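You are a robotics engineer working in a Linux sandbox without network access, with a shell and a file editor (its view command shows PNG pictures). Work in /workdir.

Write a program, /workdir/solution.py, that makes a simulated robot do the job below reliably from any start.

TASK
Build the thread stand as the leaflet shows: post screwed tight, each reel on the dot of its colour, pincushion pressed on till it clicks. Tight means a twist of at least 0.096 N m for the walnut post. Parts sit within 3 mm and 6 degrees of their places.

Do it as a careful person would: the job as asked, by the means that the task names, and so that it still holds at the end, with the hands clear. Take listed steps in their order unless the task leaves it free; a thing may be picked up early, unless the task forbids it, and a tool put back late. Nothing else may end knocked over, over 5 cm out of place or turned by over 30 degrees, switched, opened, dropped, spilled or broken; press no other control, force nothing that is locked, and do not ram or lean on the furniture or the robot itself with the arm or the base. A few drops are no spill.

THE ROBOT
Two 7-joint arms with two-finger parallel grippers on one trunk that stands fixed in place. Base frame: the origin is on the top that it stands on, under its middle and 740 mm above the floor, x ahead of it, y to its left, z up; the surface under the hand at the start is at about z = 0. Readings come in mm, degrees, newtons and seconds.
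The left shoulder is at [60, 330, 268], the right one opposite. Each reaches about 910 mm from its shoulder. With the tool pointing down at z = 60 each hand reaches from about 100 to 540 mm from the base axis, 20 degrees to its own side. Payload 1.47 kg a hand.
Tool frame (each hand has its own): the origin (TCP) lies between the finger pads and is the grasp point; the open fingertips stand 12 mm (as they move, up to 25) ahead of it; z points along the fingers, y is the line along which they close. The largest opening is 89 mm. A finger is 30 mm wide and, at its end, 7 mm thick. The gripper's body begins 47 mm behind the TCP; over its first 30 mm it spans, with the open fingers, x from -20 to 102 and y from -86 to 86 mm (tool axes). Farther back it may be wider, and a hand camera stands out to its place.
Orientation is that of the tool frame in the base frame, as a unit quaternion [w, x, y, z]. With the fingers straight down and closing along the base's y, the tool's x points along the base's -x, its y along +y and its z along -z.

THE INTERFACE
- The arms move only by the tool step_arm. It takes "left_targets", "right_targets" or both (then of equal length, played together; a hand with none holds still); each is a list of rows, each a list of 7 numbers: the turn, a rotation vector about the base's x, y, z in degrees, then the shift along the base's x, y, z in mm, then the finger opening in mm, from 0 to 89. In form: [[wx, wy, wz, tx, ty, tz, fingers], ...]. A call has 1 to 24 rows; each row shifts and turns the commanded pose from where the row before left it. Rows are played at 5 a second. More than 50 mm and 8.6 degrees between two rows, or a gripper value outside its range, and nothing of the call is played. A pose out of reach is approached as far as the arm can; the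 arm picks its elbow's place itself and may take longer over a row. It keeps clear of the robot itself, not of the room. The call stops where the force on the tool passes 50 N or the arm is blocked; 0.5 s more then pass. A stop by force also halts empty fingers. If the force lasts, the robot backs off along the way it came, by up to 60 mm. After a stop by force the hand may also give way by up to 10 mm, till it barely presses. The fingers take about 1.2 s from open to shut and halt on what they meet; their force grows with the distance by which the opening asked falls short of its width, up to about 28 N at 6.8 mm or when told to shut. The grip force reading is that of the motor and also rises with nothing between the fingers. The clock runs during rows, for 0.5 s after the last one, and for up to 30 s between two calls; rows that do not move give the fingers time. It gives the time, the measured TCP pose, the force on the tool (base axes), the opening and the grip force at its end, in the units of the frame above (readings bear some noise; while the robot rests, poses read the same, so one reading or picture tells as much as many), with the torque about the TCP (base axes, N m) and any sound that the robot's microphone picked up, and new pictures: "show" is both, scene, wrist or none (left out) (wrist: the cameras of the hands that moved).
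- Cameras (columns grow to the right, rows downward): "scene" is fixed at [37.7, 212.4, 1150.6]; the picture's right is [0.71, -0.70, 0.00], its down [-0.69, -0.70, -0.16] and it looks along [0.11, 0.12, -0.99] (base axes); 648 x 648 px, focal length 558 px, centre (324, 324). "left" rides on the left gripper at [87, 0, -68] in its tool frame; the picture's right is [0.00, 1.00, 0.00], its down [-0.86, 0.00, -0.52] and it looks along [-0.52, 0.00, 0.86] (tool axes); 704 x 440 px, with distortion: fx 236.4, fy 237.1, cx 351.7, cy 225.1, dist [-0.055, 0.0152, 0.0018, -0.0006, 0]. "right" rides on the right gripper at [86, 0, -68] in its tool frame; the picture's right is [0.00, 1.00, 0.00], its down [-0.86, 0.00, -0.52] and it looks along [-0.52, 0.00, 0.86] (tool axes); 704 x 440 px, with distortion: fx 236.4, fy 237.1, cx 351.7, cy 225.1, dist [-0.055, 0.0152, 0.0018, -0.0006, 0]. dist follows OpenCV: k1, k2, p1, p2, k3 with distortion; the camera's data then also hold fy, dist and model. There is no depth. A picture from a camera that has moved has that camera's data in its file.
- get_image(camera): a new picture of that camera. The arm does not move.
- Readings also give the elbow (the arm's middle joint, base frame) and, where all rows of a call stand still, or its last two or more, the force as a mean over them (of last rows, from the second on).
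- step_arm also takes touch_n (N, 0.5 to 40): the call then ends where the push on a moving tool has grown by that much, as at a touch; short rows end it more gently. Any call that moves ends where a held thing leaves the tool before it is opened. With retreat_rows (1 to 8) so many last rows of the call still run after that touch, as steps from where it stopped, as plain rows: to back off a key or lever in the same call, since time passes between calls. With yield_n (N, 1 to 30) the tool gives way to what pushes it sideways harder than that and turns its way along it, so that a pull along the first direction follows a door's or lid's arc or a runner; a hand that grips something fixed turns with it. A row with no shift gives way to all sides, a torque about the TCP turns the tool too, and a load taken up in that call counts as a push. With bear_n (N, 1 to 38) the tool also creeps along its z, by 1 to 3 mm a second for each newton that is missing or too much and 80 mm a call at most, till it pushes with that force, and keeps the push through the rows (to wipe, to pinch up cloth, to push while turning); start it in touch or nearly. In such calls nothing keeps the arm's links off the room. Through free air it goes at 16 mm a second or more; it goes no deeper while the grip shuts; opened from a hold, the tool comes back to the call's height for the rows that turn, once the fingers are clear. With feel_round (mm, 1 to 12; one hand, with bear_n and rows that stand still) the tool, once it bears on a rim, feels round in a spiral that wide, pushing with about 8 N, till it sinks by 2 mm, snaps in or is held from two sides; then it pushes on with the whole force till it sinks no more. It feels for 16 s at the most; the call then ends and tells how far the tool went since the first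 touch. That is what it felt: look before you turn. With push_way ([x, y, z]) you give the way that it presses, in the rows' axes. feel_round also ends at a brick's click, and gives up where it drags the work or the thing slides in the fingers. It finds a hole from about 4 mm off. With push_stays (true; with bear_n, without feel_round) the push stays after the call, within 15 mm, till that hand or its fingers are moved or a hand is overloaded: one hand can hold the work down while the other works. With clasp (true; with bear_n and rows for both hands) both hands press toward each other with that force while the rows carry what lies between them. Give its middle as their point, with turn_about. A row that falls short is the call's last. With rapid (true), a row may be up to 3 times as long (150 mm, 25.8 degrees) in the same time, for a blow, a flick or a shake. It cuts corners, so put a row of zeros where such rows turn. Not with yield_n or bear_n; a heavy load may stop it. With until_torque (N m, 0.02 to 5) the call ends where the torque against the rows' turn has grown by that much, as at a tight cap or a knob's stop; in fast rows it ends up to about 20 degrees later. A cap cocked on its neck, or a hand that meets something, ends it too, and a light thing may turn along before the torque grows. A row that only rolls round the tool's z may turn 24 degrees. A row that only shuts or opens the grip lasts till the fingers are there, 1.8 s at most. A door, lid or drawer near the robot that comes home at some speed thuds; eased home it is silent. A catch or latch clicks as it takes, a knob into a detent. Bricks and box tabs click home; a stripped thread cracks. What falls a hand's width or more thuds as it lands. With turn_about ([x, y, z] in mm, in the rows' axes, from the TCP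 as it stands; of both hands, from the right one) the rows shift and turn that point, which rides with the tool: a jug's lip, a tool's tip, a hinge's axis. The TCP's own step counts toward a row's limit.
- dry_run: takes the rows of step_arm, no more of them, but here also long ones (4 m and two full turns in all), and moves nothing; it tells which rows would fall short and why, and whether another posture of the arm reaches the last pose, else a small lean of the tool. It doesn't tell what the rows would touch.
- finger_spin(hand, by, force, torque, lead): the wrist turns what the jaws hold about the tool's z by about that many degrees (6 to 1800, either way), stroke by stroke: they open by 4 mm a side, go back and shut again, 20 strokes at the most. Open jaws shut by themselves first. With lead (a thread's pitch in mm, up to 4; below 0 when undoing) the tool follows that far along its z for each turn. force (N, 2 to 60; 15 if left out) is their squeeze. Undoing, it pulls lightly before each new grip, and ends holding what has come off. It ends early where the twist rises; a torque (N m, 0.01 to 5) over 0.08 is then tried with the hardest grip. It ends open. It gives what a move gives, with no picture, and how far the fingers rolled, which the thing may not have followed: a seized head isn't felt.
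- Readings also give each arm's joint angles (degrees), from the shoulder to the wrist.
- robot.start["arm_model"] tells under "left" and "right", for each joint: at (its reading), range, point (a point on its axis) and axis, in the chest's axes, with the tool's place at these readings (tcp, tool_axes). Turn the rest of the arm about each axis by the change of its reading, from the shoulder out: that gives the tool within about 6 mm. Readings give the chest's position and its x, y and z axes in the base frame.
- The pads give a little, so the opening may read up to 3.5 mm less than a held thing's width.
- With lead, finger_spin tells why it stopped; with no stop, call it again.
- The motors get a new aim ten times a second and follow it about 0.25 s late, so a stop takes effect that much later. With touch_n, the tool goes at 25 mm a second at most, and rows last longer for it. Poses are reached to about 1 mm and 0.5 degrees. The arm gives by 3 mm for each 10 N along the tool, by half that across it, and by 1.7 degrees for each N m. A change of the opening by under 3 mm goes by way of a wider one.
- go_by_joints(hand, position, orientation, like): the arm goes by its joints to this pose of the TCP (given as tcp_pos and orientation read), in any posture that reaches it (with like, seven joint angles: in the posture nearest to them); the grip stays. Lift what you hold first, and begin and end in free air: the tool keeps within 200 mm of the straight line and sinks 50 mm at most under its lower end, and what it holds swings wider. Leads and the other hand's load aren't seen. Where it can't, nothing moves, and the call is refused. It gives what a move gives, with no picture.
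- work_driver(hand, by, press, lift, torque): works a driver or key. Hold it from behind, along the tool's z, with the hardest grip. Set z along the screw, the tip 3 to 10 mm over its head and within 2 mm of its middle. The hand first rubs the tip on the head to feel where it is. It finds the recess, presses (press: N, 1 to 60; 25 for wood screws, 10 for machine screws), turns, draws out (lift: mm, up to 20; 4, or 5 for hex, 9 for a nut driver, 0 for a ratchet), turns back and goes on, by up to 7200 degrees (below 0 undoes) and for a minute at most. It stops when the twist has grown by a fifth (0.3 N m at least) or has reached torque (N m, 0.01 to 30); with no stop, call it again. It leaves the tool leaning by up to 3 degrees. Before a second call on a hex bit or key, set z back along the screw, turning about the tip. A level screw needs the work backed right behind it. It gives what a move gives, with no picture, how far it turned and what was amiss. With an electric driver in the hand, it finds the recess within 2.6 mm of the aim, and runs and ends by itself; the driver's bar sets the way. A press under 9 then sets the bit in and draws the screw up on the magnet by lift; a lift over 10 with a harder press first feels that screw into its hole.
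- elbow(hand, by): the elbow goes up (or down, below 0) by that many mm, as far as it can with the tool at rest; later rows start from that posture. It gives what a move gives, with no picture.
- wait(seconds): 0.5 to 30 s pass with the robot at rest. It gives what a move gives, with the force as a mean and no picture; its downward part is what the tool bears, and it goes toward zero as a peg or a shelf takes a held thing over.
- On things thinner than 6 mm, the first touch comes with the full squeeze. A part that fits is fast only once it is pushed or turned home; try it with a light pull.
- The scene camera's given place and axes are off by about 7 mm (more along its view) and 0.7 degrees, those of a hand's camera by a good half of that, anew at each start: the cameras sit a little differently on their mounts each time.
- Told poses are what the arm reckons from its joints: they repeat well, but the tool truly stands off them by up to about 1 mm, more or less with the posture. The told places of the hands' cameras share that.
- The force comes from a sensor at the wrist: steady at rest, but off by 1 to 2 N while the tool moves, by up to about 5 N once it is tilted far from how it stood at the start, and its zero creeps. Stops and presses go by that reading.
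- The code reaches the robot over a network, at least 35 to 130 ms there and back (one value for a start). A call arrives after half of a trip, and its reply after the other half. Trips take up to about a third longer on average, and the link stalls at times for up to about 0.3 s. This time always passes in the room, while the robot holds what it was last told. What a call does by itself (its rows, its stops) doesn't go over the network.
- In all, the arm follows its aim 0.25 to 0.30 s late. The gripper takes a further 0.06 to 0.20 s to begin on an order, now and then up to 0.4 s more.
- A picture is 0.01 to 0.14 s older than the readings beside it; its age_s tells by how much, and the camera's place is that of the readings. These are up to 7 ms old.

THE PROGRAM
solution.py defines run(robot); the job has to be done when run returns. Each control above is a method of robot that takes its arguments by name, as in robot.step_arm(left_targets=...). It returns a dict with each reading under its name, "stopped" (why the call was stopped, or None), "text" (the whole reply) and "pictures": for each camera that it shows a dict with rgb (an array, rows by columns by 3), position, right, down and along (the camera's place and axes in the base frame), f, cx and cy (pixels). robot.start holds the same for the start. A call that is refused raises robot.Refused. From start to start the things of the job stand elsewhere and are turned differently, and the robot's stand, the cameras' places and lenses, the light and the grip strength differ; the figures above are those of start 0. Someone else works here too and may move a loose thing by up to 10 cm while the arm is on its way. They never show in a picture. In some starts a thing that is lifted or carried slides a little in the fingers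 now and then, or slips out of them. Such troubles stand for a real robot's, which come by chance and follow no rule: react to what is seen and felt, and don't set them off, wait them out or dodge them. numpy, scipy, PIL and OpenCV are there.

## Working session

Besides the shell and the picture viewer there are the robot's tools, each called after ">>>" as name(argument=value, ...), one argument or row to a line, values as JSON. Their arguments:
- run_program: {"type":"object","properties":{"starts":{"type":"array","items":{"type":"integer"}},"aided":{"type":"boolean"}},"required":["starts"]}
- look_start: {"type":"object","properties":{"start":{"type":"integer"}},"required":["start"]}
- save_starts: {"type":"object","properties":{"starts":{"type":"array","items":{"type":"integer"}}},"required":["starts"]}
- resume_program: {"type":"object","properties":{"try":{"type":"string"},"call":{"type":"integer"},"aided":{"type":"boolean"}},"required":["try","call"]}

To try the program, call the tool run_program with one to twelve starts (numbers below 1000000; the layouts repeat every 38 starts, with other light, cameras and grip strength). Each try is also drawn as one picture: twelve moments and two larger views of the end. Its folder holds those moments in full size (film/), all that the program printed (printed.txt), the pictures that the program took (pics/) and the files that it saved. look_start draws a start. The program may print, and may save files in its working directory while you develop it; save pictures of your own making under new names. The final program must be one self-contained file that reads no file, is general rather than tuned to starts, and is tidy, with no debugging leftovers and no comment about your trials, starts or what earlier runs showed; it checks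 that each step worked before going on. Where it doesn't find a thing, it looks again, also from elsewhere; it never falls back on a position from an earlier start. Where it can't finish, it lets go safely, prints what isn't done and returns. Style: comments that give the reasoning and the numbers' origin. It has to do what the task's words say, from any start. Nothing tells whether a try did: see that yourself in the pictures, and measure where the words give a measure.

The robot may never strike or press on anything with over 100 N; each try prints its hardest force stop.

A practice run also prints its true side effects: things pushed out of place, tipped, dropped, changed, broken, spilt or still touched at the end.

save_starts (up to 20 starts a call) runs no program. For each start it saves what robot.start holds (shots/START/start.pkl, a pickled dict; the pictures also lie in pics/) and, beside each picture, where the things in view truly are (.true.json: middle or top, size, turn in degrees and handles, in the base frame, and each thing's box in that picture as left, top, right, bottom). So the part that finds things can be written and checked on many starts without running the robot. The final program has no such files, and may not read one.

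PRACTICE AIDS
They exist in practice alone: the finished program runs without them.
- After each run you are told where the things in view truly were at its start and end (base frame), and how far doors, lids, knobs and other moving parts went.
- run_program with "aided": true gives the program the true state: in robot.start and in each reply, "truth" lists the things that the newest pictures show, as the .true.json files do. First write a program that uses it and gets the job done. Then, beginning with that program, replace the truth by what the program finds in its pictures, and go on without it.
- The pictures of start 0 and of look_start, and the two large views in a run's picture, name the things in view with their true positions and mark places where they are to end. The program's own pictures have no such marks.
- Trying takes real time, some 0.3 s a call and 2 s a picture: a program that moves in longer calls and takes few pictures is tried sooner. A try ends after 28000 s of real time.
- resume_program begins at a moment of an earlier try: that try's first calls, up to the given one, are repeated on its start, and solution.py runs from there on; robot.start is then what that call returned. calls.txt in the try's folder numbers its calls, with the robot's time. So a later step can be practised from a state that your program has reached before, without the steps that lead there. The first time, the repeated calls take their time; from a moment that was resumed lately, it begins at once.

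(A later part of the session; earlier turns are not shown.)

```bash
cd /workdir; cat src/f_sight.py src/g_lookout.py
```

```text
# ---------------------------------------------------------------- finding things

def table_grid(step, middle=(425, 0), reach=(575, 850)):
    """Points on the table; by default all that the hands can reach."""
    x, y = (np.arange(c - r, c + r + 0.1, step) for c, r in zip(middle, np.broadcast_to(reach, 2)))
    return np.stack(np.meshgrid(x, y, [0.0], indexing="ij"), axis=-1)[:, :, 0]


def blend(views, points, image_of):
    """The mean of what the views show at these points, and its weight. A view counts by the number
    of pixels that it has for a patch of the table there."""
    total, weights = 0, 0
    for view in views:
        way = (view.camera.p - points) / 400
        weight = view.shows(points) * way[..., 2].clip(0) / np.linalg.norm(way, axis=-1) ** 3
        total = total + sample(image_of(view), view.project(points)) * weight[..., None]
        weights = weights + weight
    return total / np.maximum(weights, 1e-6)[..., None], weights


def peaks(scores, least, apart):
    """Indices of the local maxima, best first."""
    found = np.argwhere((scores == ndimage.maximum_filter(scores, 2 * apart + 1)) & (scores > least))
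    return [tuple(at) for at in found[np.argsort(-scores[tuple(found.T)])]]


def settle(views, shape, pose, spreads, reaches=(4, 2.5, 1.5, 1.5), axes=np.eye(3)):
    """Fits a pose to the edges. `spreads` tell how far it may shift along the axes and turn about them."""
    def moved(x):
        return pose.turned(turn(axes @ x[3:]), shape.middle(pose)).shifted(axes @ x[:3])

    x, support = fit(views, shape, lambda x, view: view.camera.inverse().carrying(moved(x)), spreads, reaches)
    return moved(x), support


def nearest_views(views, point, count):
    return sorted([view for view in views if view.shows(point[None])[0]],
                  key=lambda view: np.linalg.norm(view.camera.p - point))[:count]


def find_foot(views):
    """The foot is where a blue dot faces a yellow one, and a red dot a green one."""
    step = 5
    grid = table_grid(step)
    tones, _ = blend(views, grid + FOOT_TOP * UP, lambda view: view.tones)
    _, redness, blueness = np.moveaxis(cv2.GaussianBlur(tones, (0, 0), 8 / step), -1, 0)
    yaws, scores = range(0, 360, 10), []
    for yaw in yaws:
        def at(plane, colour):
            return np.roll(plane, -np.round(PEG_CIRCLE * heading(yaw + DOTS[colour])[:2] / step).astype(int), (0, 1))
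        scores.append(np.min([at(blueness, "blue") - at(blueness, "yellow"), at(redness, "red") - at(redness, "green"),
                              2 * (at(blueness, "blue") - at(blueness, "red")),
                              2 * (at(redness, "yellow") - at(redness, "green"))], axis=0))
    for cell in peaks(np.max(scores, axis=0), 0.15, 8)[:4]:
        guess = Pose(grid[cell], turn(yaws[np.argmax([score[cell] for score in scores])] * UP))
        for view in nearest_views(views, guess.p + FOOT_TOP * UP, 3):
            pose, support = settle([view], FOOT, guess, [10, 10, 6, 0.01, 0.01, 6], (8, 5, 3, 2, 1.5))
            if support > 0.5:
                return Pose(pose.p * [1, 1, 0], pose.R)
    return None


def calibrate(arm, views, foot):
    """Finds how the arm's camera really sits from pictures of the foot: as the hand turns and
    sinks, an error of the mount would make the foot seem to wander."""
    def unpack(x):
        return Pose(x[:3], turn(x[3:6])), Pose(foot.p + [*x[6:8], 0], turn(x[8] * UP) @ foot.R)

    def seen_by(x, view):
        lens, pose = unpack(x)
        return view.given.carrying(lens).inverse().carrying(pose)

    x, support = fit(views, FOOT, seen_by, [6, 6, 6, 1, 1, 1, 8, 8, 3], (14, 10, 7, 5, 3, 2, 1.5, 1.5))
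    arm.lens, foot = unpack(x)
    return foot, support


def opened(mask, size):
    return cv2.morphologyEx(mask.astype(np.uint8), cv2.MORPH_OPEN, np.ones((size, size))) > 0


def russet(tones):
    """Shade and sheen only make the table's wood more or less yellow, which moves its tone along
    one line. This is the distance from that line towards red: 0.07 to 0.2 on the boards."""
    return tones[..., 1] + 0.55 * tones[..., 2]


def chart(views, anchor):
    """Points on the table top where parts may lie, on its bare stretches, on the boards, and in the
    clutter. The anchor is the place of something round that is known to stand on the table."""
    step = 4
    grid = table_grid(step)
    mosaic, weight = blend(views, grid + BOARD_TOP / 2 * UP, lambda view: np.dstack([view.tones, view.texture]))
    hue = russet(cv2.GaussianBlur(mosaic, (0, 0), 0.7))
    # Print and cloth are full of edges, and paler than wood.
    _, _, paleness, edges, _ = np.moveaxis(cv2.GaussianBlur(mosaic, (0, 0), 4), -1, 0)
    distance = np.linalg.norm(grid - anchor, axis=-1)
    busy = (edges + paleness.clip(0) > 0.25) & (distance > 1.2 * FOOT.radius)
    # The floor is as red as the boards, so the table is outlined first: the wood that joins on to the anchor.
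    patches, _ = ndimage.label(opened((np.abs(hue) < 0.06) & (weight > 0) & ~busy & (distance > FOOT.radius), 9))
    bare = np.isin(patches, patches[distance < 2.5 * FOOT.radius]) & (patches > 0)
    corners = cv2.boxPoints(cv2.minAreaRect(cv2.findNonZero(bare.astype(np.uint8))))
    top = cv2.fillConvexPoly(np.zeros(bare.shape, np.uint8), corners.round().astype(np.int32), 1) > 0
    # Clutter is what is busy over far more than the tier's area. Any of it may be as tall as the leaflet.
    # From afar, the robot's own white arms would be taken for clutter.
    blots, _ = ndimage.label(opened(busy & top & (weight > 0.4), 22))
    cluttered = (np.bincount(blots.ravel())[blots] * step ** 2 > 8 * TIER.radius ** 2) & (blots > 0)
    board = opened((hue >= 0.06) & top & ~cluttered & (distance > FOOT.radius), 9)
    clutter = grid[::6, ::6][cluttered[::6, ::6]][:, None] + np.linspace(20, 265, 8)[:, None] * UP
    open_top = ndimage.binary_dilation(top, iterations=5) & ~ndimage.binary_dilation(cluttered, iterations=3)
    return grid[open_top], grid[bare], grid[board] + BOARD_TOP * UP, clutter.reshape(-1, 3)


def resting_axes(kind):
    """The ways in which a part of this kind can come to rest."""
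    form = KINDS[kind]
    if kind == "tier":
        return [turn(yaw * UP) for yaw in range(0, 180, 15)]
    full_turn = 180 if kind == "reel" else 360
    fallen = [turn(form.lying * heading(azimuth)) for azimuth in range(0, full_turn, 10 if kind == "post" else 20)]
    return [np.eye(3)] + fallen + ([turn([180, 0, 0])] if kind in ("thimble", "pincushion") else [])


def agreement(views, shape, pose, shifts, step):
    """For each shift of the pose, how well the edges in the views run along its outline (-1 to 1)."""
    total, count = np.zeros(len(shifts)), 0
    for view in views:
        middle = shape.middle(pose)
        scale = view.focal[0] / np.linalg.norm(view.camera.p - middle)
        level = int(np.clip(np.log2(step * scale / 0.9), 0, 3))
        spacing = max(1.5 * 2 ** level, scale * (shape.radius + shape.height / 2) / 9)
        _, pixels, normals = view.trace(shape, view.camera.inverse().carrying(pose), spacing)
        if len(pixels) >= 10:
            places = pixels + (view.project(middle + shifts) - view.project(middle))[:, None]
            ways = np.c_[normals[:, 0] ** 2 - normals[:, 1] ** 2, 2 * normals[:, 0] * normals[:, 1]]
            total += (sample(view.grain(level), places / 2 ** level) * ways).sum(axis=2).mean(axis=1)
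            count += 1
    return total / max(count, 1)


def paint(views, shape, pose, lowest, highest):
    """The tones that the views show on this band of the shape."""
    band = shape.skin[(shape.skin[:, 2] >= lowest) & (shape.skin[:, 2] <= highest)]
    tones = [np.zeros((0, 3))]
    for view in views:
        points = pose.outward(band[~shape.covers(band, pose.inward(view.camera.p))])
        tones.append(sample(view.tones, view.project(points[view.shows(points)])))
    return np.vstack(tones)


# What tells each thread's colour, as weights of redness and blueness. Shade only moves a tone
# along the wood's line (see russet), so red and green are judged across that line.
THREADS = {"green": (-1, -0.45), "blue": (0, 0.5), "red": (1, 0.45), "yellow": (0, -0.5)}


def thread_tint(views, pose):
    """How strongly a reel shows each colour. Blur mixes the flanges' wood into the thread, so
    only the more vivid third of what is seen counts."""
    tints = paint(views, REEL, pose, 8, 34)[:, 1:] @ np.array(list(THREADS.values())).T
    third = len(tints) // 3 + 1
    return tints[np.argsort(-tints.max(axis=1))[:third]].sum(axis=0) / third


def looks_right(views, kind, pose):
    """Walnut is dark where it has no sheen, the cushion is red, and steel is bluer than any wood."""
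    tones = paint(views, KINDS[kind].shape, pose, {"pincushion": 20, "post": 15}.get(kind, 0), SHOULDER)
    if len(tones) < 5:
        return False
    redness = np.median(tones[:, 1])
    return {"post": np.percentile(tones[:, 0], 25) < -0.4 and redness > 0.03, "pincushion": redness > 0.13,
            "thimble": np.percentile(tones[:, 2], 90) > 0.05}.get(kind, True)


def polish(views, shape, pose):
    """The best pose near this one, and how well the edges agree with it. A slight lean is mostly
    feigned by shade and sheen, so it only counts if it fits clearly better than none."""
    def rated(pose, bonus=0.0):
        score = agreement(views, shape, pose, np.zeros((1, 3)), 1)[0]
        return score + bonus, score, pose

    pose, _ = settle(views, shape, pose, [3, 3, 1.5, 3, 3, 6])
    lean, fits = angle_between(pose.axis, UP), [rated(pose)]
    if lean < 15:
        pose = pose.turned(swing(pose.axis, UP), shape.middle(pose))
        pose, _ = settle(views, shape, pose, [2, 2, 1.5, 0.01, 0.01, 6], (2, 1.5))
        fits.append(rated(pose, 1 if lean < 3.5 else 0.08))
    return max(fits, key=lambda one: one[0])[1:]


def sight(views, kind, around, levels, reach):
    """The likeliest way in which a part of this kind rests near the point, as (agreement, pose)."""
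    shape, step = KINDS[kind].shape, 3
    shifts = table_grid(step, (0, 0), reach).reshape(-1, 3)
    guesses = []
    for level, axes in itertools.product(levels, resting_axes(kind)):
        pose = shape.resting(around, level, axes)
        scores = agreement(views, shape, pose, shifts, step)
        guesses.append((scores.max(), pose.shifted(shifts[scores.argmax()])))
    guesses.sort(key=lambda guess: -guess[0])
    upright = [guess for guess in guesses[2:] if guess[1].axis[2] > 0.9]
    polished = [polish(views, shape, pose) for score, pose in guesses[:2] + upright[:1]
                if score > 0.22 and looks_right(views, kind, pose)]
    return max(polished, key=lambda found: found[0], default=(0.0, None))


# ---------------------------------------------------------------- keeping track of the parts

# The least agreement that counts as a sighting from afar. The bigger kinds come first, since a
# small shape also fits on pieces of a big one.
FROM_AFAR = {"tier": 0.5, "pincushion": 0.52, "post": 0.38, "reel": 0.33, "thimble": 0.3}
FROM_NEAR = 0.42
SURVEY_OFFSETS = (15, 0, -12, 8, -6)    # degrees by which one survey's stops differ from another's


def viewpoints(arm, point):
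    """Poses from which the arm's camera sees the point from different sides."""
    radius, angle = arm.radius(point), arm.bearing(point)
    if radius > 680:
        return [tool_pose(arm.around(min(radius - 80, 700), angle + aside, 220), angle, 40) for aside in (-9, 0, 9)]
    return [tool_pose(arm.around(np.clip(radius, 240, 600), angle, z), angle + roll)
            for z, roll in ((260, -110), (165, -55), (260, 0), (165, 55), (260, 110))]


class Lookout(Bench):
    """Keeps what is known about the bench up to date, by the hands' cameras."""

    def __init__(self, robot):
        super().__init__(robot)
        self.foot_found = None  # where the foot first stood
        self.mistakes = []      # (kind, point) of the sightings that a close look did not bear out

    def look(self, arm):
        return View(self.robot.get_image(camera=arm.side)["pictures"][arm.side], arm)

    def heed(self, views, but=None):
        """Tells the views which things may hide the one that is looked for."""
        for view in views:
            view.covering = [(part.shape, part.pose) for part in self.standing(but)]
            if view.arm.load not in (None, but):
                view.covering.append((view.arm.load.shape, view.tool.carrying(view.arm.grasp)))

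    def views_from(self, arm, poses):
        arm.opening = WIDE_OPEN
        things, boxes = np.vstack([self.things(), self.clutter]), hand_boxes(WIDE_OPEN)
        return [self.look(arm) for pose in poses if arm_gap(arm, pose, boxes, things) > 20 and self.travel(arm, pose)]

    def views_round(self, point):
        arm = min(self.arms, key=lambda arm: abs(arm.radius(point) - 380))
        self.use(arm, point)
        views = self.views_from(arm, viewpoints(arm, point))
        if not views:
            raise Setback(f"the {arm.side} arm finds no place to look from")
        return views

    def survey(self, offset, least=-75):
        """Each arm sweeps from the middle to its own side, looking down and ahead by turns."""
        views = []
        for arm in self.arms:
            stops = zip(np.arange(-75, 106, 30) + offset, itertools.cycle([(380, 0), (480, 40)]))
            poses = [tool_pose(arm.around(radius, arm.outward * angle, HIGH), arm.outward * angle, tilt)
                     for angle, (radius, tilt) in stops if least <= angle - offset <= self.swings[arm]]
            if poses:
                self.use(arm, poses[0].p)
                views += self.views_from(arm, poses)
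        return views

    def get_bearings(self, offset):
        """Finds the foot, the true mounting of the cameras, the table and the parts."""
        for arm in self.arms:
            self.rise(arm)
        views, reached = self.survey(offset), min(self.swings.values())
        foot = find_foot(views)
        self.top, self.bare, self.boards, self.clutter = chart(views, foot.p if foot else np.zeros(3))
        self.widen_swings()
        note("swings", *self.swings.values(), foot and foot.p)  #DEV
        views += self.survey(offset, reached + 1)
        foot = find_foot(views)
        if foot is None:
            raise Setback("the foot is not to be seen")
        for arm in reversed(self.arms):
            self.use(arm, foot.p)
            near = self.views_from(arm, viewpoints(arm, foot.p))
            # Views from right above can't tell a turn of the camera from one of the foot; those of the survey can.
            aside = nearest_views([view for view in views if view.arm is arm], foot.p, 3)
            foot, _ = calibrate(arm, near, foot)
            foot, support = calibrate(arm, near + aside, foot)
            note("cal", arm.side, len(near), support, foot.p, arm.lens.p, rotvec(arm.lens.R))  #DEV
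            if support < 0.4:
                raise Setback(f"the {arm.side} camera's pictures of the foot do not agree")
            views += near
        self.foot.pose, self.foot_found = foot, foot.p
        self.top, self.bare, self.boards, self.clutter = chart(views, foot.p)
        self.search(views, FROM_AFAR)
        self.name_reels()

    def levels(self, point, kind, on_stand):
        """The heights of what a part near this point may rest on."""
        levels = [0.0]
        if (np.linalg.norm((self.boards - point)[:, :2], axis=1) < 60).any():
            levels.append(BOARD_TOP)
        for part, top in ((self.foot, FOOT_TOP), (self.tier, TIER_TOP)):
            if on_stand and part.fitted and part.kind != kind and spread(part.pose.p, point) < part.shape.radius + 15:
                levels.append(part.pose.p[2] + top)
        return levels

    def vacant(self, kind, pose):
        """Whether a sighting is clear of the known parts and of the robot."""
        shape = KINDS[kind].shape
        middle = shape.middle(pose)
        core = 0.6 * pose.outward(shape.skin) + 0.4 * middle
        return (all(part.shape.contains(part.pose.inward(core)).mean() < 0.06 for part in self.standing())
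                and cdist([middle[:2]], self.pillars[:, :2]).min() > 20)

    def search(self, views, least, around=None, reach=132):
        """Looks in the views for the parts whose places are not known; with `around`, only within
        reach of that point, by default so far as someone may have moved them."""
        grid = table_grid(4) if around is None else table_grid(4, around[:2], reach)
        texture, _ = blend(views, grid + 22 * UP, lambda view: view.texture)
        top = cKDTree(self.top)
        seeds = [grid[cell] for cell in peaks(cv2.GaussianBlur(texture[..., 1], (0, 0), 1.5), 0.22, 4)
                 if top.query(grid[cell])[0] < 4]
        for kind in least:
            missing = [part for part in self.parts if part.kind == kind and part.pose is None]
            self.heed(views)
            # In a single view, pegs and reels can pass for a thimble.
            on_stand, found = len(views) > 1 and any(part.handled for part in missing), []
            for seed in seeds if missing else []:
                near = nearest_views(views, seed + 20 * UP, 3)
                score, pose = sight(near, kind, seed, self.levels(seed, kind, on_stand), 45 if kind == "tier" else 27)
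                if pose is None:
                    continue
                middle = KINDS[kind].shape.middle(pose)
                score -= 0.12 * sum(other == kind and spread(middle, point) < 15 for other, point in self.mistakes)
                if score > least[kind]:
                    tint = thread_tint(near, pose) if kind == "reel" else np.zeros(4)
                    # Most parts stand, and only thread has a strong colour.
                    found.append((score + 0.06 * (pose.axis[2] > 0.9) + min(tint.max(), 0.2), pose, tint))
            for merit, pose, tint in sorted(found, key=lambda one: -one[0]):
                if missing and self.vacant(kind, pose):
                    part = missing.pop(0)
                    part.pose, part.tint = pose, tint
                    note("found", part.name, merit, part.middle, part.lean, 100 * tint)  #DEV

    def name_reels(self):
        """Shares the colours out among the loose reels; side by side they are told apart even in deep shade."""
        reels = [part for part in self.standing() + [part for part in self.parts if part.pose is None]
                 if part.colour and not part.fitted]
        columns = [list(THREADS).index(reel.colour) for reel in reels]
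        order = max(itertools.permutations(reels), key=lambda order: sum(
            other.tint[column] + 0.005 * (other is reel) for reel, other, column in zip(reels, order, columns)))
        for reel, known in zip(reels, [(other.pose, other.last_seen, other.tint) for other in order]):
            reel.pose, reel.last_seen, reel.tint = known

    def find(self, part):
        """Looks for a part on its pin and round where it last was, then all over the table, from new
        places and with less doubt each time."""
        around, part.last_seen = part.last_seen, None
        if around is not None:
            views, seat = self.views_round(around), part.seat.p
            if spread(around, seat) < 130:
                self.measure_stand(views, part)
                self.heed(views)
                score, pose = sight(views, part.kind, part.seat.p, [seat[2], seat[2] + part.pin], 3)
                note("on pin", part.name, score, pose and pose.p - part.seat.p)  #DEV
                if score > FROM_NEAR:
                    part.pose = pose
                    return
            self.search(views, dict.fromkeys(FROM_AFAR, FROM_NEAR), around, 220)
            self.name_reels()
        while part.pose is None:
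            if part.surveys == len(SURVEY_OFFSETS):
                raise Impasse(f"the {part.name} is not to be seen")
            self.search(self.survey(SURVEY_OFFSETS[part.surveys]),
                        {kind: least - 0.025 * part.surveys for kind, least in FROM_AFAR.items()})
            self.name_reels()
            part.surveys += 1

    def examine(self, views, part):
        """Measures a part in close views. If the latest does not show it there, it is looked for anew."""
        self.heed(views, part)
        middle, (score, pose) = part.middle, polish(views, part.shape, part.pose)
        # One view can hardly tell a part on a board from a bigger one beyond it, so the pose
        # known so far stands unless another is clearly better.
        other = sight(views, part.kind, middle, self.levels(middle, part.kind, part.handled), 18)
        score, pose = max((max(score, 0) + 0.07, pose), other, key=lambda one: one[0])
        latest = agreement(views[-1:], part.shape, pose, np.zeros((1, 3)), 1)[0]
        note("examine", part.name, score, latest, part.shape.middle(pose), angle_between(pose.axis, UP))  #DEV
        if min(score, latest + 0.07) < FROM_NEAR:
            self.mistakes.append((part.kind, middle))
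            part.lose(middle)
            self.search(views[-1:], {part.kind: FROM_NEAR}, middle)
            self.name_reels()
            raise Setback(f"the {part.name} is not where it was seen")
        part.pose = pose
        if part.colour:
            part.tint = (part.tint + thread_tint(views, pose)) / 2
            note("tint", 100 * part.tint)  #DEV
            self.name_reels()
            if part.pose is not pose:
                raise Setback(f"what seemed to be the {part.name} has another colour")

    def mind_neighbours(self, view, part):
        """Someone may have moved another part into the hand's way."""
        for other in self.standing(part):
            if not other.fitted and spread(other.middle, part.middle) < 190 and view.shows(other.pose.outward(other.shape.skin)).all():
                self.heed([view], other)
                score, _ = polish([view], other.shape, other.pose)
                note("neighbour", other.name, score)  #DEV
                if score < FROM_AFAR[other.kind]:
                    middle, pose, other.pose = other.middle, other.pose, None
                    self.search([view], {other.kind: FROM_NEAR}, middle)
                    other.pose = other.pose or pose

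    def measure_grasp(self, view):
        """Fits the held part, which may have slid down or swung between the pads; tells whether it is seen."""
        arm, tool = view.arm, view.tool
        part, wobble = arm.load, arm.load.form.wobble
        self.heed([view], part)
        start, across = tool.carrying(arm.grasp), tool.R[:, 1]
        axes = np.column_stack([np.cross(across, start.axis), across, start.axis])

        def fitted(guess, spreads, reaches):
            pose, support = settle([view], part.shape, guess, spreads, reaches, axes)
            grasp = tool.inverse().carrying(pose)
            return support * (arm.width > 3 and abs(part.girth(grasp, arm.width) - arm.width) < 5), grasp

        # The pincushion is too round to show a swing, and is held at its centre of weight.
        pitches, play = ((0,), 0.05) if part is self.cushion else ((0, -12, 12, -24, 24), 2)
        support, grasp = fitted(start, [1.5, 0.5 + wobble / 3, 1, wobble, 0.05, 5], (4, 2.5, 1.5, 1.5))
        first = support  #DEV
        guesses = [(0, 0)] if support > 0.55 else itertools.product(np.arange(0, 20 + part.form.slack, 6), pitches)
        # Seen end on, a swing hardly shows and edges behind the part may feign one, so a change
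        # is only believed if it fits clearly better.
        merit = support + 0.1
        for slide, pitch in guesses:
            guess = start.shifted(-slide * UP).turned(turn(pitch * across), tool.outward(15 * UP))
            other = fitted(guess, [2, 0.5 + wobble / 3, 2, wobble, play, 5], (6, 4, 2.5, 1.5, 1.5))
            if other[0] - abs(pitch) / 400 > merit:
                (support, grasp), merit = other, other[0] - abs(pitch) / 400
        pose = tool.carrying(grasp)  #DEV
        note("grasp", part.name, first, support, arm.width, (part.shape.middle(pose) - part.shape.middle(start)) @ axes, rotvec(pose.R @ start.R.T) @ axes)  #DEV
        if support > 0.3:
            arm.grasp = grasp
        return support > 0.3

    def measure_stand(self, views, part):
        """Fits what the part goes on, and sets the whole stand's place by the top of the part's pin.
        If it is not where it was, it is looked for as far as someone may have moved it."""
        base, spreads, reaches = part.base, [4, 4, 1.2, 0.3, 0.3, 3], (8, 5, 3, 2, 1.5, 1.5)
        self.heed(views, base)
        seen, support = settle(views, base.shape, base.pose, spreads, reaches)
        note("stand", base.name, support, seen.p - base.pose.p, rotvec(seen.R @ base.pose.R.T))  #DEV
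        if support < 0.5:
            shifts = table_grid(3, (0, 0), 27).reshape(-1, 3)
            guesses = [base.pose.turned(turn(yaw * UP), base.pose.p).shifted(seed)
                       for seed in table_grid(50, (0, 0), 100).reshape(-1, 3) for yaw in range(-40, 41, 10)]
            scores = np.array([agreement(views, base.shape, guess, shifts, 3) for guess in guesses])
            fits = [settle(views, base.shape, guesses[k].shifted(shifts[scores[k].argmax()]), spreads, reaches)
                    for k in np.argsort(-scores.max(axis=1))[:8]]
            seen, support = max([(seen, support)] + fits, key=lambda one: one[1])
            note("stand anew", base.name, support, seen.p - base.pose.p, rotvec(seen.R @ base.pose.R.T))  #DEV
        if support < 0.42:
            raise Setback(f"the {base.name} is not where it was")
        yaw = turn((bearing(seen.R[:, 0]) - bearing(base.pose.R[:, 0])) * UP)
        was, now = (pose.outward(part.place + part.pin * UP) for pose in (base.pose, seen))
        for other in self.parts:
            if other.fitted:
                other.pose = other.pose.turned(yaw, was).shifted((now - was) * [1, 1, 0])

    def check_seat(self, views, part):
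        """Makes sure that the part is seen in its seat."""
        self.measure_stand(views, part)
        self.heed(views, part)
        score, part.pose = polish(views, part.shape, part.seat)
        note("sits", part.name, score, part.middle - part.shape.middle(part.seat), rotvec(part.pose.R @ part.seat.R.T))  #DEV
        if score < 0.35 or not part.seated or not looks_right(views, part.kind, part.pose):
            part.lose(part.seat.p)
            raise Setback(f"the {part.name} is not seen in its seat")
```

```bash
cd /workdir; cat src/h_job.py
```

```text
# ---------------------------------------------------------------- the job

ATTEMPTS = 12
EASY = 2.6          # a transfer that costs more is better split in two, by way of the table
TIGHT = 0.15        # N m: the task asks for 0.096, and the wrist's reading is good to about 0.02
PITCH = 1.25        # mm, of the stud's M8 thread
PEG_ROOM = 150.0    # how far a peg must be from an arm's axis for a hand to get at it
MOST_DRAG = 42.0    # nothing is to end 50 mm out of place


class Builder(Lookout):
    """Takes the steps of the leaflet."""

    def go(self, arm, goal):
        """Travels to the pose, if need be from the plain posture."""
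        if not self.travel(arm, goal):
            self.rise(arm, arm.bearing(goal.p))
            if not self.travel(arm, goal):
                self.snags.append(goal)
                raise Setback(f"the {arm.side} arm finds no way")

    def creep(self, arm, goal, errand):
        """Goes the last stretch slowly, and no farther than to a light touch."""
        if not arm.line(goal, step=5, touch_n=5):
            note("touch", arm.pose.p - goal.p, arm.force, arm.stopped)  #DEV
            self.snags.append(goal)
            raise Setback(f"the hand was stopped on its way to the {errand}")

    def tester(self, arm):
        """A test for poses that asks the robot itself, but not twice about nearly the same pose."""
        verdicts = []

        def reached(tool):
            for other, verdict in verdicts:
                if np.abs(other.R - tool.R).max() < (0.02 if verdict else 0.15) and np.abs(other.p - tool.p).max() < 8:
                    return verdict
            if len(verdicts) < 50:
                verdicts.append((tool, self.reaches(arm, tool)))
                note("reach", verdicts[-1][1], desc(arm, tool))  #DEV
                return verdicts[-1][1]
            return False
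        return reached

    def first_reached(self, arm, choices):
        return next(filter(self.tester(arm), (tool for _, tool in choices)), None)

    def handiest(self, offers, point):
        """The arm and the pose, out of each arm's ranked choices, that is best and within reach."""
        for arm, choices in sorted([offer for offer in offers if offer[1]],
                                   key=lambda offer: offer[1][0][0] + self.parked(offer[0])):
            self.use(arm, point)
            tool = self.first_reached(arm, choices)
            if tool:
                return arm, tool
        raise Setback("neither hand gets at the stand")

    def choose(self, part, staged):
        """The arm and the pick for a part, and whether it can go straight to its seat from there."""
        @functools.cache
        def transfers(arm, direct):
            if direct:
                return self.transfers(arm, part, lambda grasp: self.mountings(arm, part, grasp))
            spots = self.spots(part)
            return self.transfers(arm, part, lambda grasp: self.settings(arm, part, grasp, spots))

        for direct, most in ((True, np.inf if staged else EASY), (False, np.inf), (True, np.inf)):
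            offers = [(arm, [one for one in transfers(arm, direct) if one[0] < most]) for arm in self.arms]
            for arm, options in sorted([offer for offer in offers if offer[1]],
                                       key=lambda offer: offer[1][0][0] + 0.4 * self.parked(offer[0])):
                self.use(arm, part.middle)
                arm.opening = part.opening
                reached = self.tester(arm)
                pick = next((pick for _, pick, put in options if reached(put) and reached(pick)), None)
                note("plan", part.name, arm.side, direct, part.room, options[0][0], pick and desc(arm, pick))  #DEV
                if pick:
                    return arm, pick, direct
        return None

    def plan(self, part, staged):
        for part.room in (FINGER_ROOM, *CORNERED_ROOMS):
            choice = self.choose(part, staged)
            if choice:
                return choice
        # It may not lie as it seemed from afar.
        self.mistakes.append((part.kind, part.middle))
        part.lose(part.middle)
        raise Setback(f"neither hand can take the {part.name}")

    def grip(self, arm, part):
        arm.set_fingers(0)
        width = arm.width
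        note("grip", part.name, width, arm.force)  #DEV
        if not -5 < width - part.form.width < (part.room - 2 if part.cornered else 5):
            arm.set_fingers(part.opening)
            raise Setback(f"the fingers closed to {width:.0f} mm on the {part.name}")

    def take(self, arm, part, pick):
        """Looks at the part from afar and from close above, grips it and lifts it."""
        self.go(arm, hover(pick))
        views = []
        for last in (False, True):
            before = part.middle
            views.append(self.look(arm))
            self.examine(views, part)
            aim = pick.shifted(part.middle - before)
            change, pick = min(((np.linalg.norm(tool.p - aim.p) + np.linalg.norm(rotvec(tool.R @ aim.R.T)), tool)
                                for _, tool in part.grasps()), key=lambda one: one[0], default=(np.inf, None))
            if not last:
                self.mind_neighbours(views[0], part)
            if change > 15 or self.hindrance(arm, pick, part.opening, self.things(part)) == np.inf:
                raise Setback(f"the {part.name} does not lie as it seemed")
            if last:
                self.creep(arm, pick, part.name)
            elif not arm.line(self.clear_of(pick, part), step=20):
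                self.snags.append(pick)
                raise Setback(f"the hand was stopped above the {part.name}")
        self.grip(arm, part)
        grasp = part.held_by(arm.pose)
        part.handled = True
        # The pads bring the part to the middle between them.
        arm.load, arm.grasp = part, grasp.shifted([0, -grasp.outward(np.mean(part.form.hold) * UP)[1], 0])
        # No part weighs 1 N, so a pull of several means that it is fast or caught.
        if not arm.line(pick.raised(10), step=5, touch_n=7) and arm.width > 3:
            note("pull", arm.pose.p - pick.p, arm.force, arm.stopped)  #DEV
            part.fast = True
            arm.line(pick, step=5, touch_n=7)
            self.let_go(arm)
            raise Setback(f"the {part.name} does not come up")
        if arm.width < 3 or not arm.line(pick.raised(40), step=10):
            raise Setback(f"the {part.name} did not come up with the hand")

    @staticmethod
    def clear_of(tool, part):
        """The pose raised till the open fingertips are well above the part."""
        top = part.pose.outward(part.shape.skin)[:, 2].max()
        return tool.raised(max(0, top + 8 - tool.outward(fingertip(part.opening) * UP)[2]))

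    def let_go(self, arm):
        part = arm.load
        part.pose = arm.pose.carrying(arm.grasp)
        arm.load = None
        arm.set_fingers(part.opening)
        self.back_off(arm, part)

    def back_off(self, arm, part):
        """Goes straight up till the fingers are clear of the part, and on to where it is in full view."""
        clear, aloof = self.clear_of(arm.told, part), hover(arm.told)
        arm.play(between(arm.told, clear, 12) + between(clear, aloof.raised(max(0, clear.p[2] - aloof.p[2])), 25))

    def set_down(self, arm):
        """Stands the held part on a free spot of the table."""
        part = arm.load
        part.pose = arm.pose.carrying(arm.grasp)
        put = self.first_reached(arm, self.settings(arm, part, arm.grasp, self.spots(part)))
        if put is None:
            self.rise(arm)
            raise Setback(f"there is no place to set the {part.name} down")
        note("set down", part.name, desc(arm, put), put.p)  #DEV
        self.go(arm, put.raised(30 + part.form.slack))
        seen = self.measure_grasp(self.look(arm))
        held = put.carrying(arm.grasp)
        if seen and part.form.steady / 2 < angle_between(held.axis, UP) < 30:
            upright = put.turned(swing(held.axis, UP), held.p)
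            put = upright if self.hindrance(arm, upright, part.opening, self.things(part)) < np.inf else put
        put = put.raised(max(-part.shape.bottom(put.carrying(arm.grasp)), -hand_bottom(put, part.opening)))
        if seen:
            arm.line(put.raised(12), step=10)
        arm.line(put.raised(-5), step=1.5, touch_n=2.5)
        note("set", arm.pose.p - put.p, arm.force, arm.stopped[:40])  #DEV
        self.let_go(arm)
        axes = swing(part.pose.axis, UP) @ part.pose.R if part.lean < 30 else part.pose.R
        part.pose = part.shape.resting(part.middle, 0, axes)

    def mount(self, arm):
        """Carries the held part over its pin, sees how both stand, and puts it on."""
        part = arm.load
        top = max(other.pose.p[2] + other.shape.height for other in self.parts if other.fitted)
        for _ in range(3):
            put = self.first_reached(arm, self.mountings(arm, part, arm.grasp))
            if put is None:
                raise Setback(f"the {part.name} is not held so that it can be put on")
            note("mount", part.name, desc(arm, put))  #DEV
            early = put.carrying(arm.grasp).p[2] - part.seat.p[2]
            put = put.raised(-early)
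            self.go(arm, put.raised(max(top + 20 - part.seat.p[2], part.pin + 35 + part.form.slack)))
            for height in (part.pin + 10, part.pin + 3):
                put = self.aim(arm, put)
                if put is None or self.hindrance(arm, put.raised(early), part.opening, self.things(part)) == np.inf:
                    break
                arm.told = arm.pose
                arm.line(put.raised(max(arm.pose.p[2] - put.p[2], height)), step=10)
                self.creep(arm, put.raised(height), part.base.name)
            else:
                return self.slide_on(arm, put, early)
        raise Setback(f"the {part.name} does not keep its place in the fingers")

    def aim(self, arm, put):
        """Sees the part and its pin in one picture, in which the camera's errors nearly cancel, and
        gives the mounting nearest to the planned one; None if things have changed too much for that."""
        part, view = arm.load, self.look(arm)
        if not self.measure_grasp(view):
            raise Setback(f"the {part.name} is not seen in the hand")
        self.measure_stand([view], part)
        _, new = min(part.mountings(arm.grasp), key=lambda one: one[0] + np.abs(one[1].R - put.R).max(), default=(0, None))
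        return new if new and spread(new.p, put.p) < 15 else None

    def slide_on(self, arm, put, early):
        """Lowers the part on its pin, feeling for the hole if it meets the pin's top, and lets go."""
        part = arm.load
        arm.told, arm.clicked = arm.pose, False
        note("aim", arm.pose.p - put.p, rotvec(arm.pose.R @ put.R.T))  #DEV

        def sinks_to(height):
            level = put.raised(arm.told.p[2] - put.p[2])
            arm.play([level] + between(level, put.raised(early if early > 1 else -3), 2), touch_n=4)
            note("slide", part.name, arm.pose.p - put.p, arm.force, arm.width, arm.stopped[:40])  #DEV
            return arm.pose.p[2] - put.p[2] < max(height, early + 2) or arm.width < 3 or arm.clicked

        # A first stop may be a mere graze. Once a part is well on its pin, it finds its own way
        # down, better than when it is held.
        if not any(sinks_to(max(part.pin - 12, 3)) for _ in range(2)):
            arm.play([arm.told] * 3, bear_n=8, feel_round=4, push_way=[0, 0, -1])
            note("feel", arm.pose.p - put.p, arm.force, tail(arm))  #DEV
            arm.told = arm.pose
            put = put.shifted((arm.pose.p - put.p) * [1, 1, 0])
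            if not sinks_to(part.pin - 3):
                raise Setback(f"the {part.name} does not find its pin")
        if part is self.cushion and arm.width > 3:
            self.press(arm)
        part.fast = arm.clicked
        self.let_go(arm)
        self.check_seat([self.look(arm)], part)

    def press(self, arm):
        """Presses no harder than it takes, since the arm also pushes sideways as it gives. Between
        pushes the fingers open, so that a pincushion that is cocked can right itself."""
        for force in (10, 16, 24, 32):
            if arm.clicked:
                return
            if force > 10:
                arm.set_fingers(self.cushion.opening)
                arm.set_fingers(0)
            arm.play([arm.told] * 8, bear_n=force, push_way=[0, 0, -1])
            arm.told = arm.pose
            note("press", force, arm.pose.p, arm.force, tail(arm))  #DEV

    def screw_post(self):
        """Takes the post's head from straight above and spins it till the twist is reached."""
        post, things = self.post, self.things(self.post)
        height = (post.form.pinch + fingertip(post.form.width) - post.form.depth) * UP
        point = post.seat.outward(height)

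        def choices(arm):
            """The fingers sweep round as they spin, and the wrist needs room to roll both ways."""
            azimuths = arm.bearing(point) + np.arange(-90, 91, 30)
            costs = [abs(azimuth - arm.bearing(point)) / 90
                     + sum(self.hindrance(arm, tool_pose(point, azimuth + roll), post.opening, things) for roll in (-60, 0, 60))
                     for azimuth in azimuths]
            return [(costs[k], tool_pose(point, azimuths[k])) for k in np.argsort(costs)]

        arm, grip = self.handiest([(arm, choices(arm)) for arm in self.arms], point)
        arm.opening = post.opening
        self.go(arm, grip.raised(60))
        self.check_seat([self.look(arm)], post)
        grip = Pose(post.seat.outward(height), grip.R)
        arm.told = arm.pose
        arm.line(grip.raised(60))
        self.creep(arm, grip, "post")
        for _ in range(3):
            arm.call("finger_spin", by=900, force=20, torque=TIGHT, lead=PITCH)
            note("spin", arm.pose.p - grip.p, tail(arm))  #DEV
            tight = "torque asked" in arm.stopped
            if tight:
                break
        arm.set_fingers(post.opening)
        self.back_off(arm, post)
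        if not tight:
            # It has not taken the thread, and is to be put on anew.
            post.pose = post.seat.raised(5)
            raise Setback("the post does not get tight")
        post.place, post.pin = BOSS_TOP * UP, STUD_TOP - BOSS_TOP
        self.check_seat([self.look(arm)], post)

    def make_room(self):
        """No hand gets at a peg that is close by an arm's column. The foot is then drawn away by its stud."""
        foot = self.foot

        def room(shift):
            return min(arm.radius(foot.pose.outward(peg) + shift) for arm in self.arms for peg in PEGS.values())

        if room(0) > PEG_ROOM - 15:
            return
        others, rest = cKDTree(np.vstack([self.things(foot), self.clutter])[:, :2]), self.foot_found - foot.pose.p
        shifts = [rest + length * heading(angle) for angle in range(0, 360, 10) for length in (0, MOST_DRAG - 10, MOST_DRAG)]
        shift = max(shifts, key=lambda shift: room(shift) - 9 * max(0, FOOT.radius + 8 - others.query((foot.pose.p + shift)[:2])[0]))
        pegs = FOOT.skin[(FOOT.skin[:, 2] > BOSS_TOP) & (np.hypot(*FOOT.skin[:, :2].T) > PEG_CIRCLE / 2)]
        things = np.vstack([self.things(foot), foot.pose.outward(pegs)])
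        arm, pick = self.handiest([(arm, self.ranked(arm, foot, foot.grasps(), things)) for arm in self.arms], foot.pose.p)
        note("drag", arm.side, desc(arm, pick), shift, room(shift))  #DEV
        arm.opening, before = foot.opening, foot.pose
        self.go(arm, pick.raised(70))
        self.measure_stand([self.look(arm)], self.post)
        pick = pick.shifted(foot.pose.p - before.p)
        arm.line(pick.raised(70))
        self.creep(arm, pick, "stud")
        self.grip(arm, foot)
        arm.line(pick.shifted(shift), step=3)
        note("dragged", arm.pose.p - pick.p, arm.force, arm.stopped)  #DEV
        foot.pose = foot.pose.shifted((arm.pose.p - pick.p) * [1, 1, 0])
        arm.set_fingers(foot.opening)
        arm.line(arm.told.raised(70), step=12)
        self.measure_stand([self.look(arm)], self.post)
        if spread(foot.pose.p, before.p + shift) > 8:
            raise Setback("the foot did not come along")

    def add(self, part):
        """One step of the leaflet. A part that no hand can take straight to its seat goes by way of the table."""
        if part.pose is None:
            self.find(part)
        for staged in range(4):
            if part.seated:
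                break
            arm, pick, direct = self.plan(part, staged)
            self.take(arm, part, pick)
            if direct:
                self.mount(arm)
            else:
                self.set_down(arm)
        if not part.seated:
            raise Setback(f"the {part.name} is not in its seat yet")
        if part is self.post:
            self.screw_post()
        part.pose = Pose(part.seat.p, swing(part.pose.axis, UP) @ part.pose.R)
        part.fitted = True

    def recover(self):
        """After a setback the hands go up, and a part that is still in the fingers is set down."""
        for arm in self.arms:
            if arm.load:
                # Fingers from which a part has slipped need a moment to shut.
                arm.play([arm.told] * 4)
                if arm.width < 3:
                    arm.load.lose(arm.pose.p)
                    arm.load = None
            if not self.parked(arm):
                arm.line(arm.told.raised(np.clip(200 - arm.told.p[2], 0, 70)), step=10)
            if arm.load:
                self.set_down(arm)

    def insist(self, step, *arguments):
        """Tries a step till it works."""
        for attempt in range(ATTEMPTS):
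            try:
                if attempt:
                    self.recover()
                return step(*arguments)
            except Setback as setback:
                print(f"{setback}; trying again")
                note("SETBACK", setback)  #DEV
        raise Impasse(f"a step failed {ATTEMPTS} times")

    def build(self):
        offsets = itertools.cycle(SURVEY_OFFSETS)
        self.insist(lambda: self.get_bearings(next(offsets) - SURVEY_OFFSETS[0]))
        self.insist(self.make_room)
        for part in self.parts[1:]:
            self.insist(self.add, part)

    def leave(self):
        """Empties the hands without letting anything fall, and takes them clear."""
        for arm in self.arms:
            with contextlib.suppress(Setback):
                if arm.load:
                    self.recover()
            with contextlib.suppress(Setback):
                if arm.load:
                    arm.line(arm.told.raised(-arm.told.p[2]), step=4, touch_n=3)
                    self.let_go(arm)
                self.park(arm)


def run(robot):
    builder = Builder(robot)
    try:
        builder.build()
    except Impasse as impasse:
        print(f"Giving up: {impasse}.")
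        note("IMPASSE", impasse)  #DEV
    builder.leave()
    undone = [part.name for part in builder.parts if not part.fitted]
    print(f"Not put on: {', '.join(undone)}." if undone else "The thread stand is built.")
```

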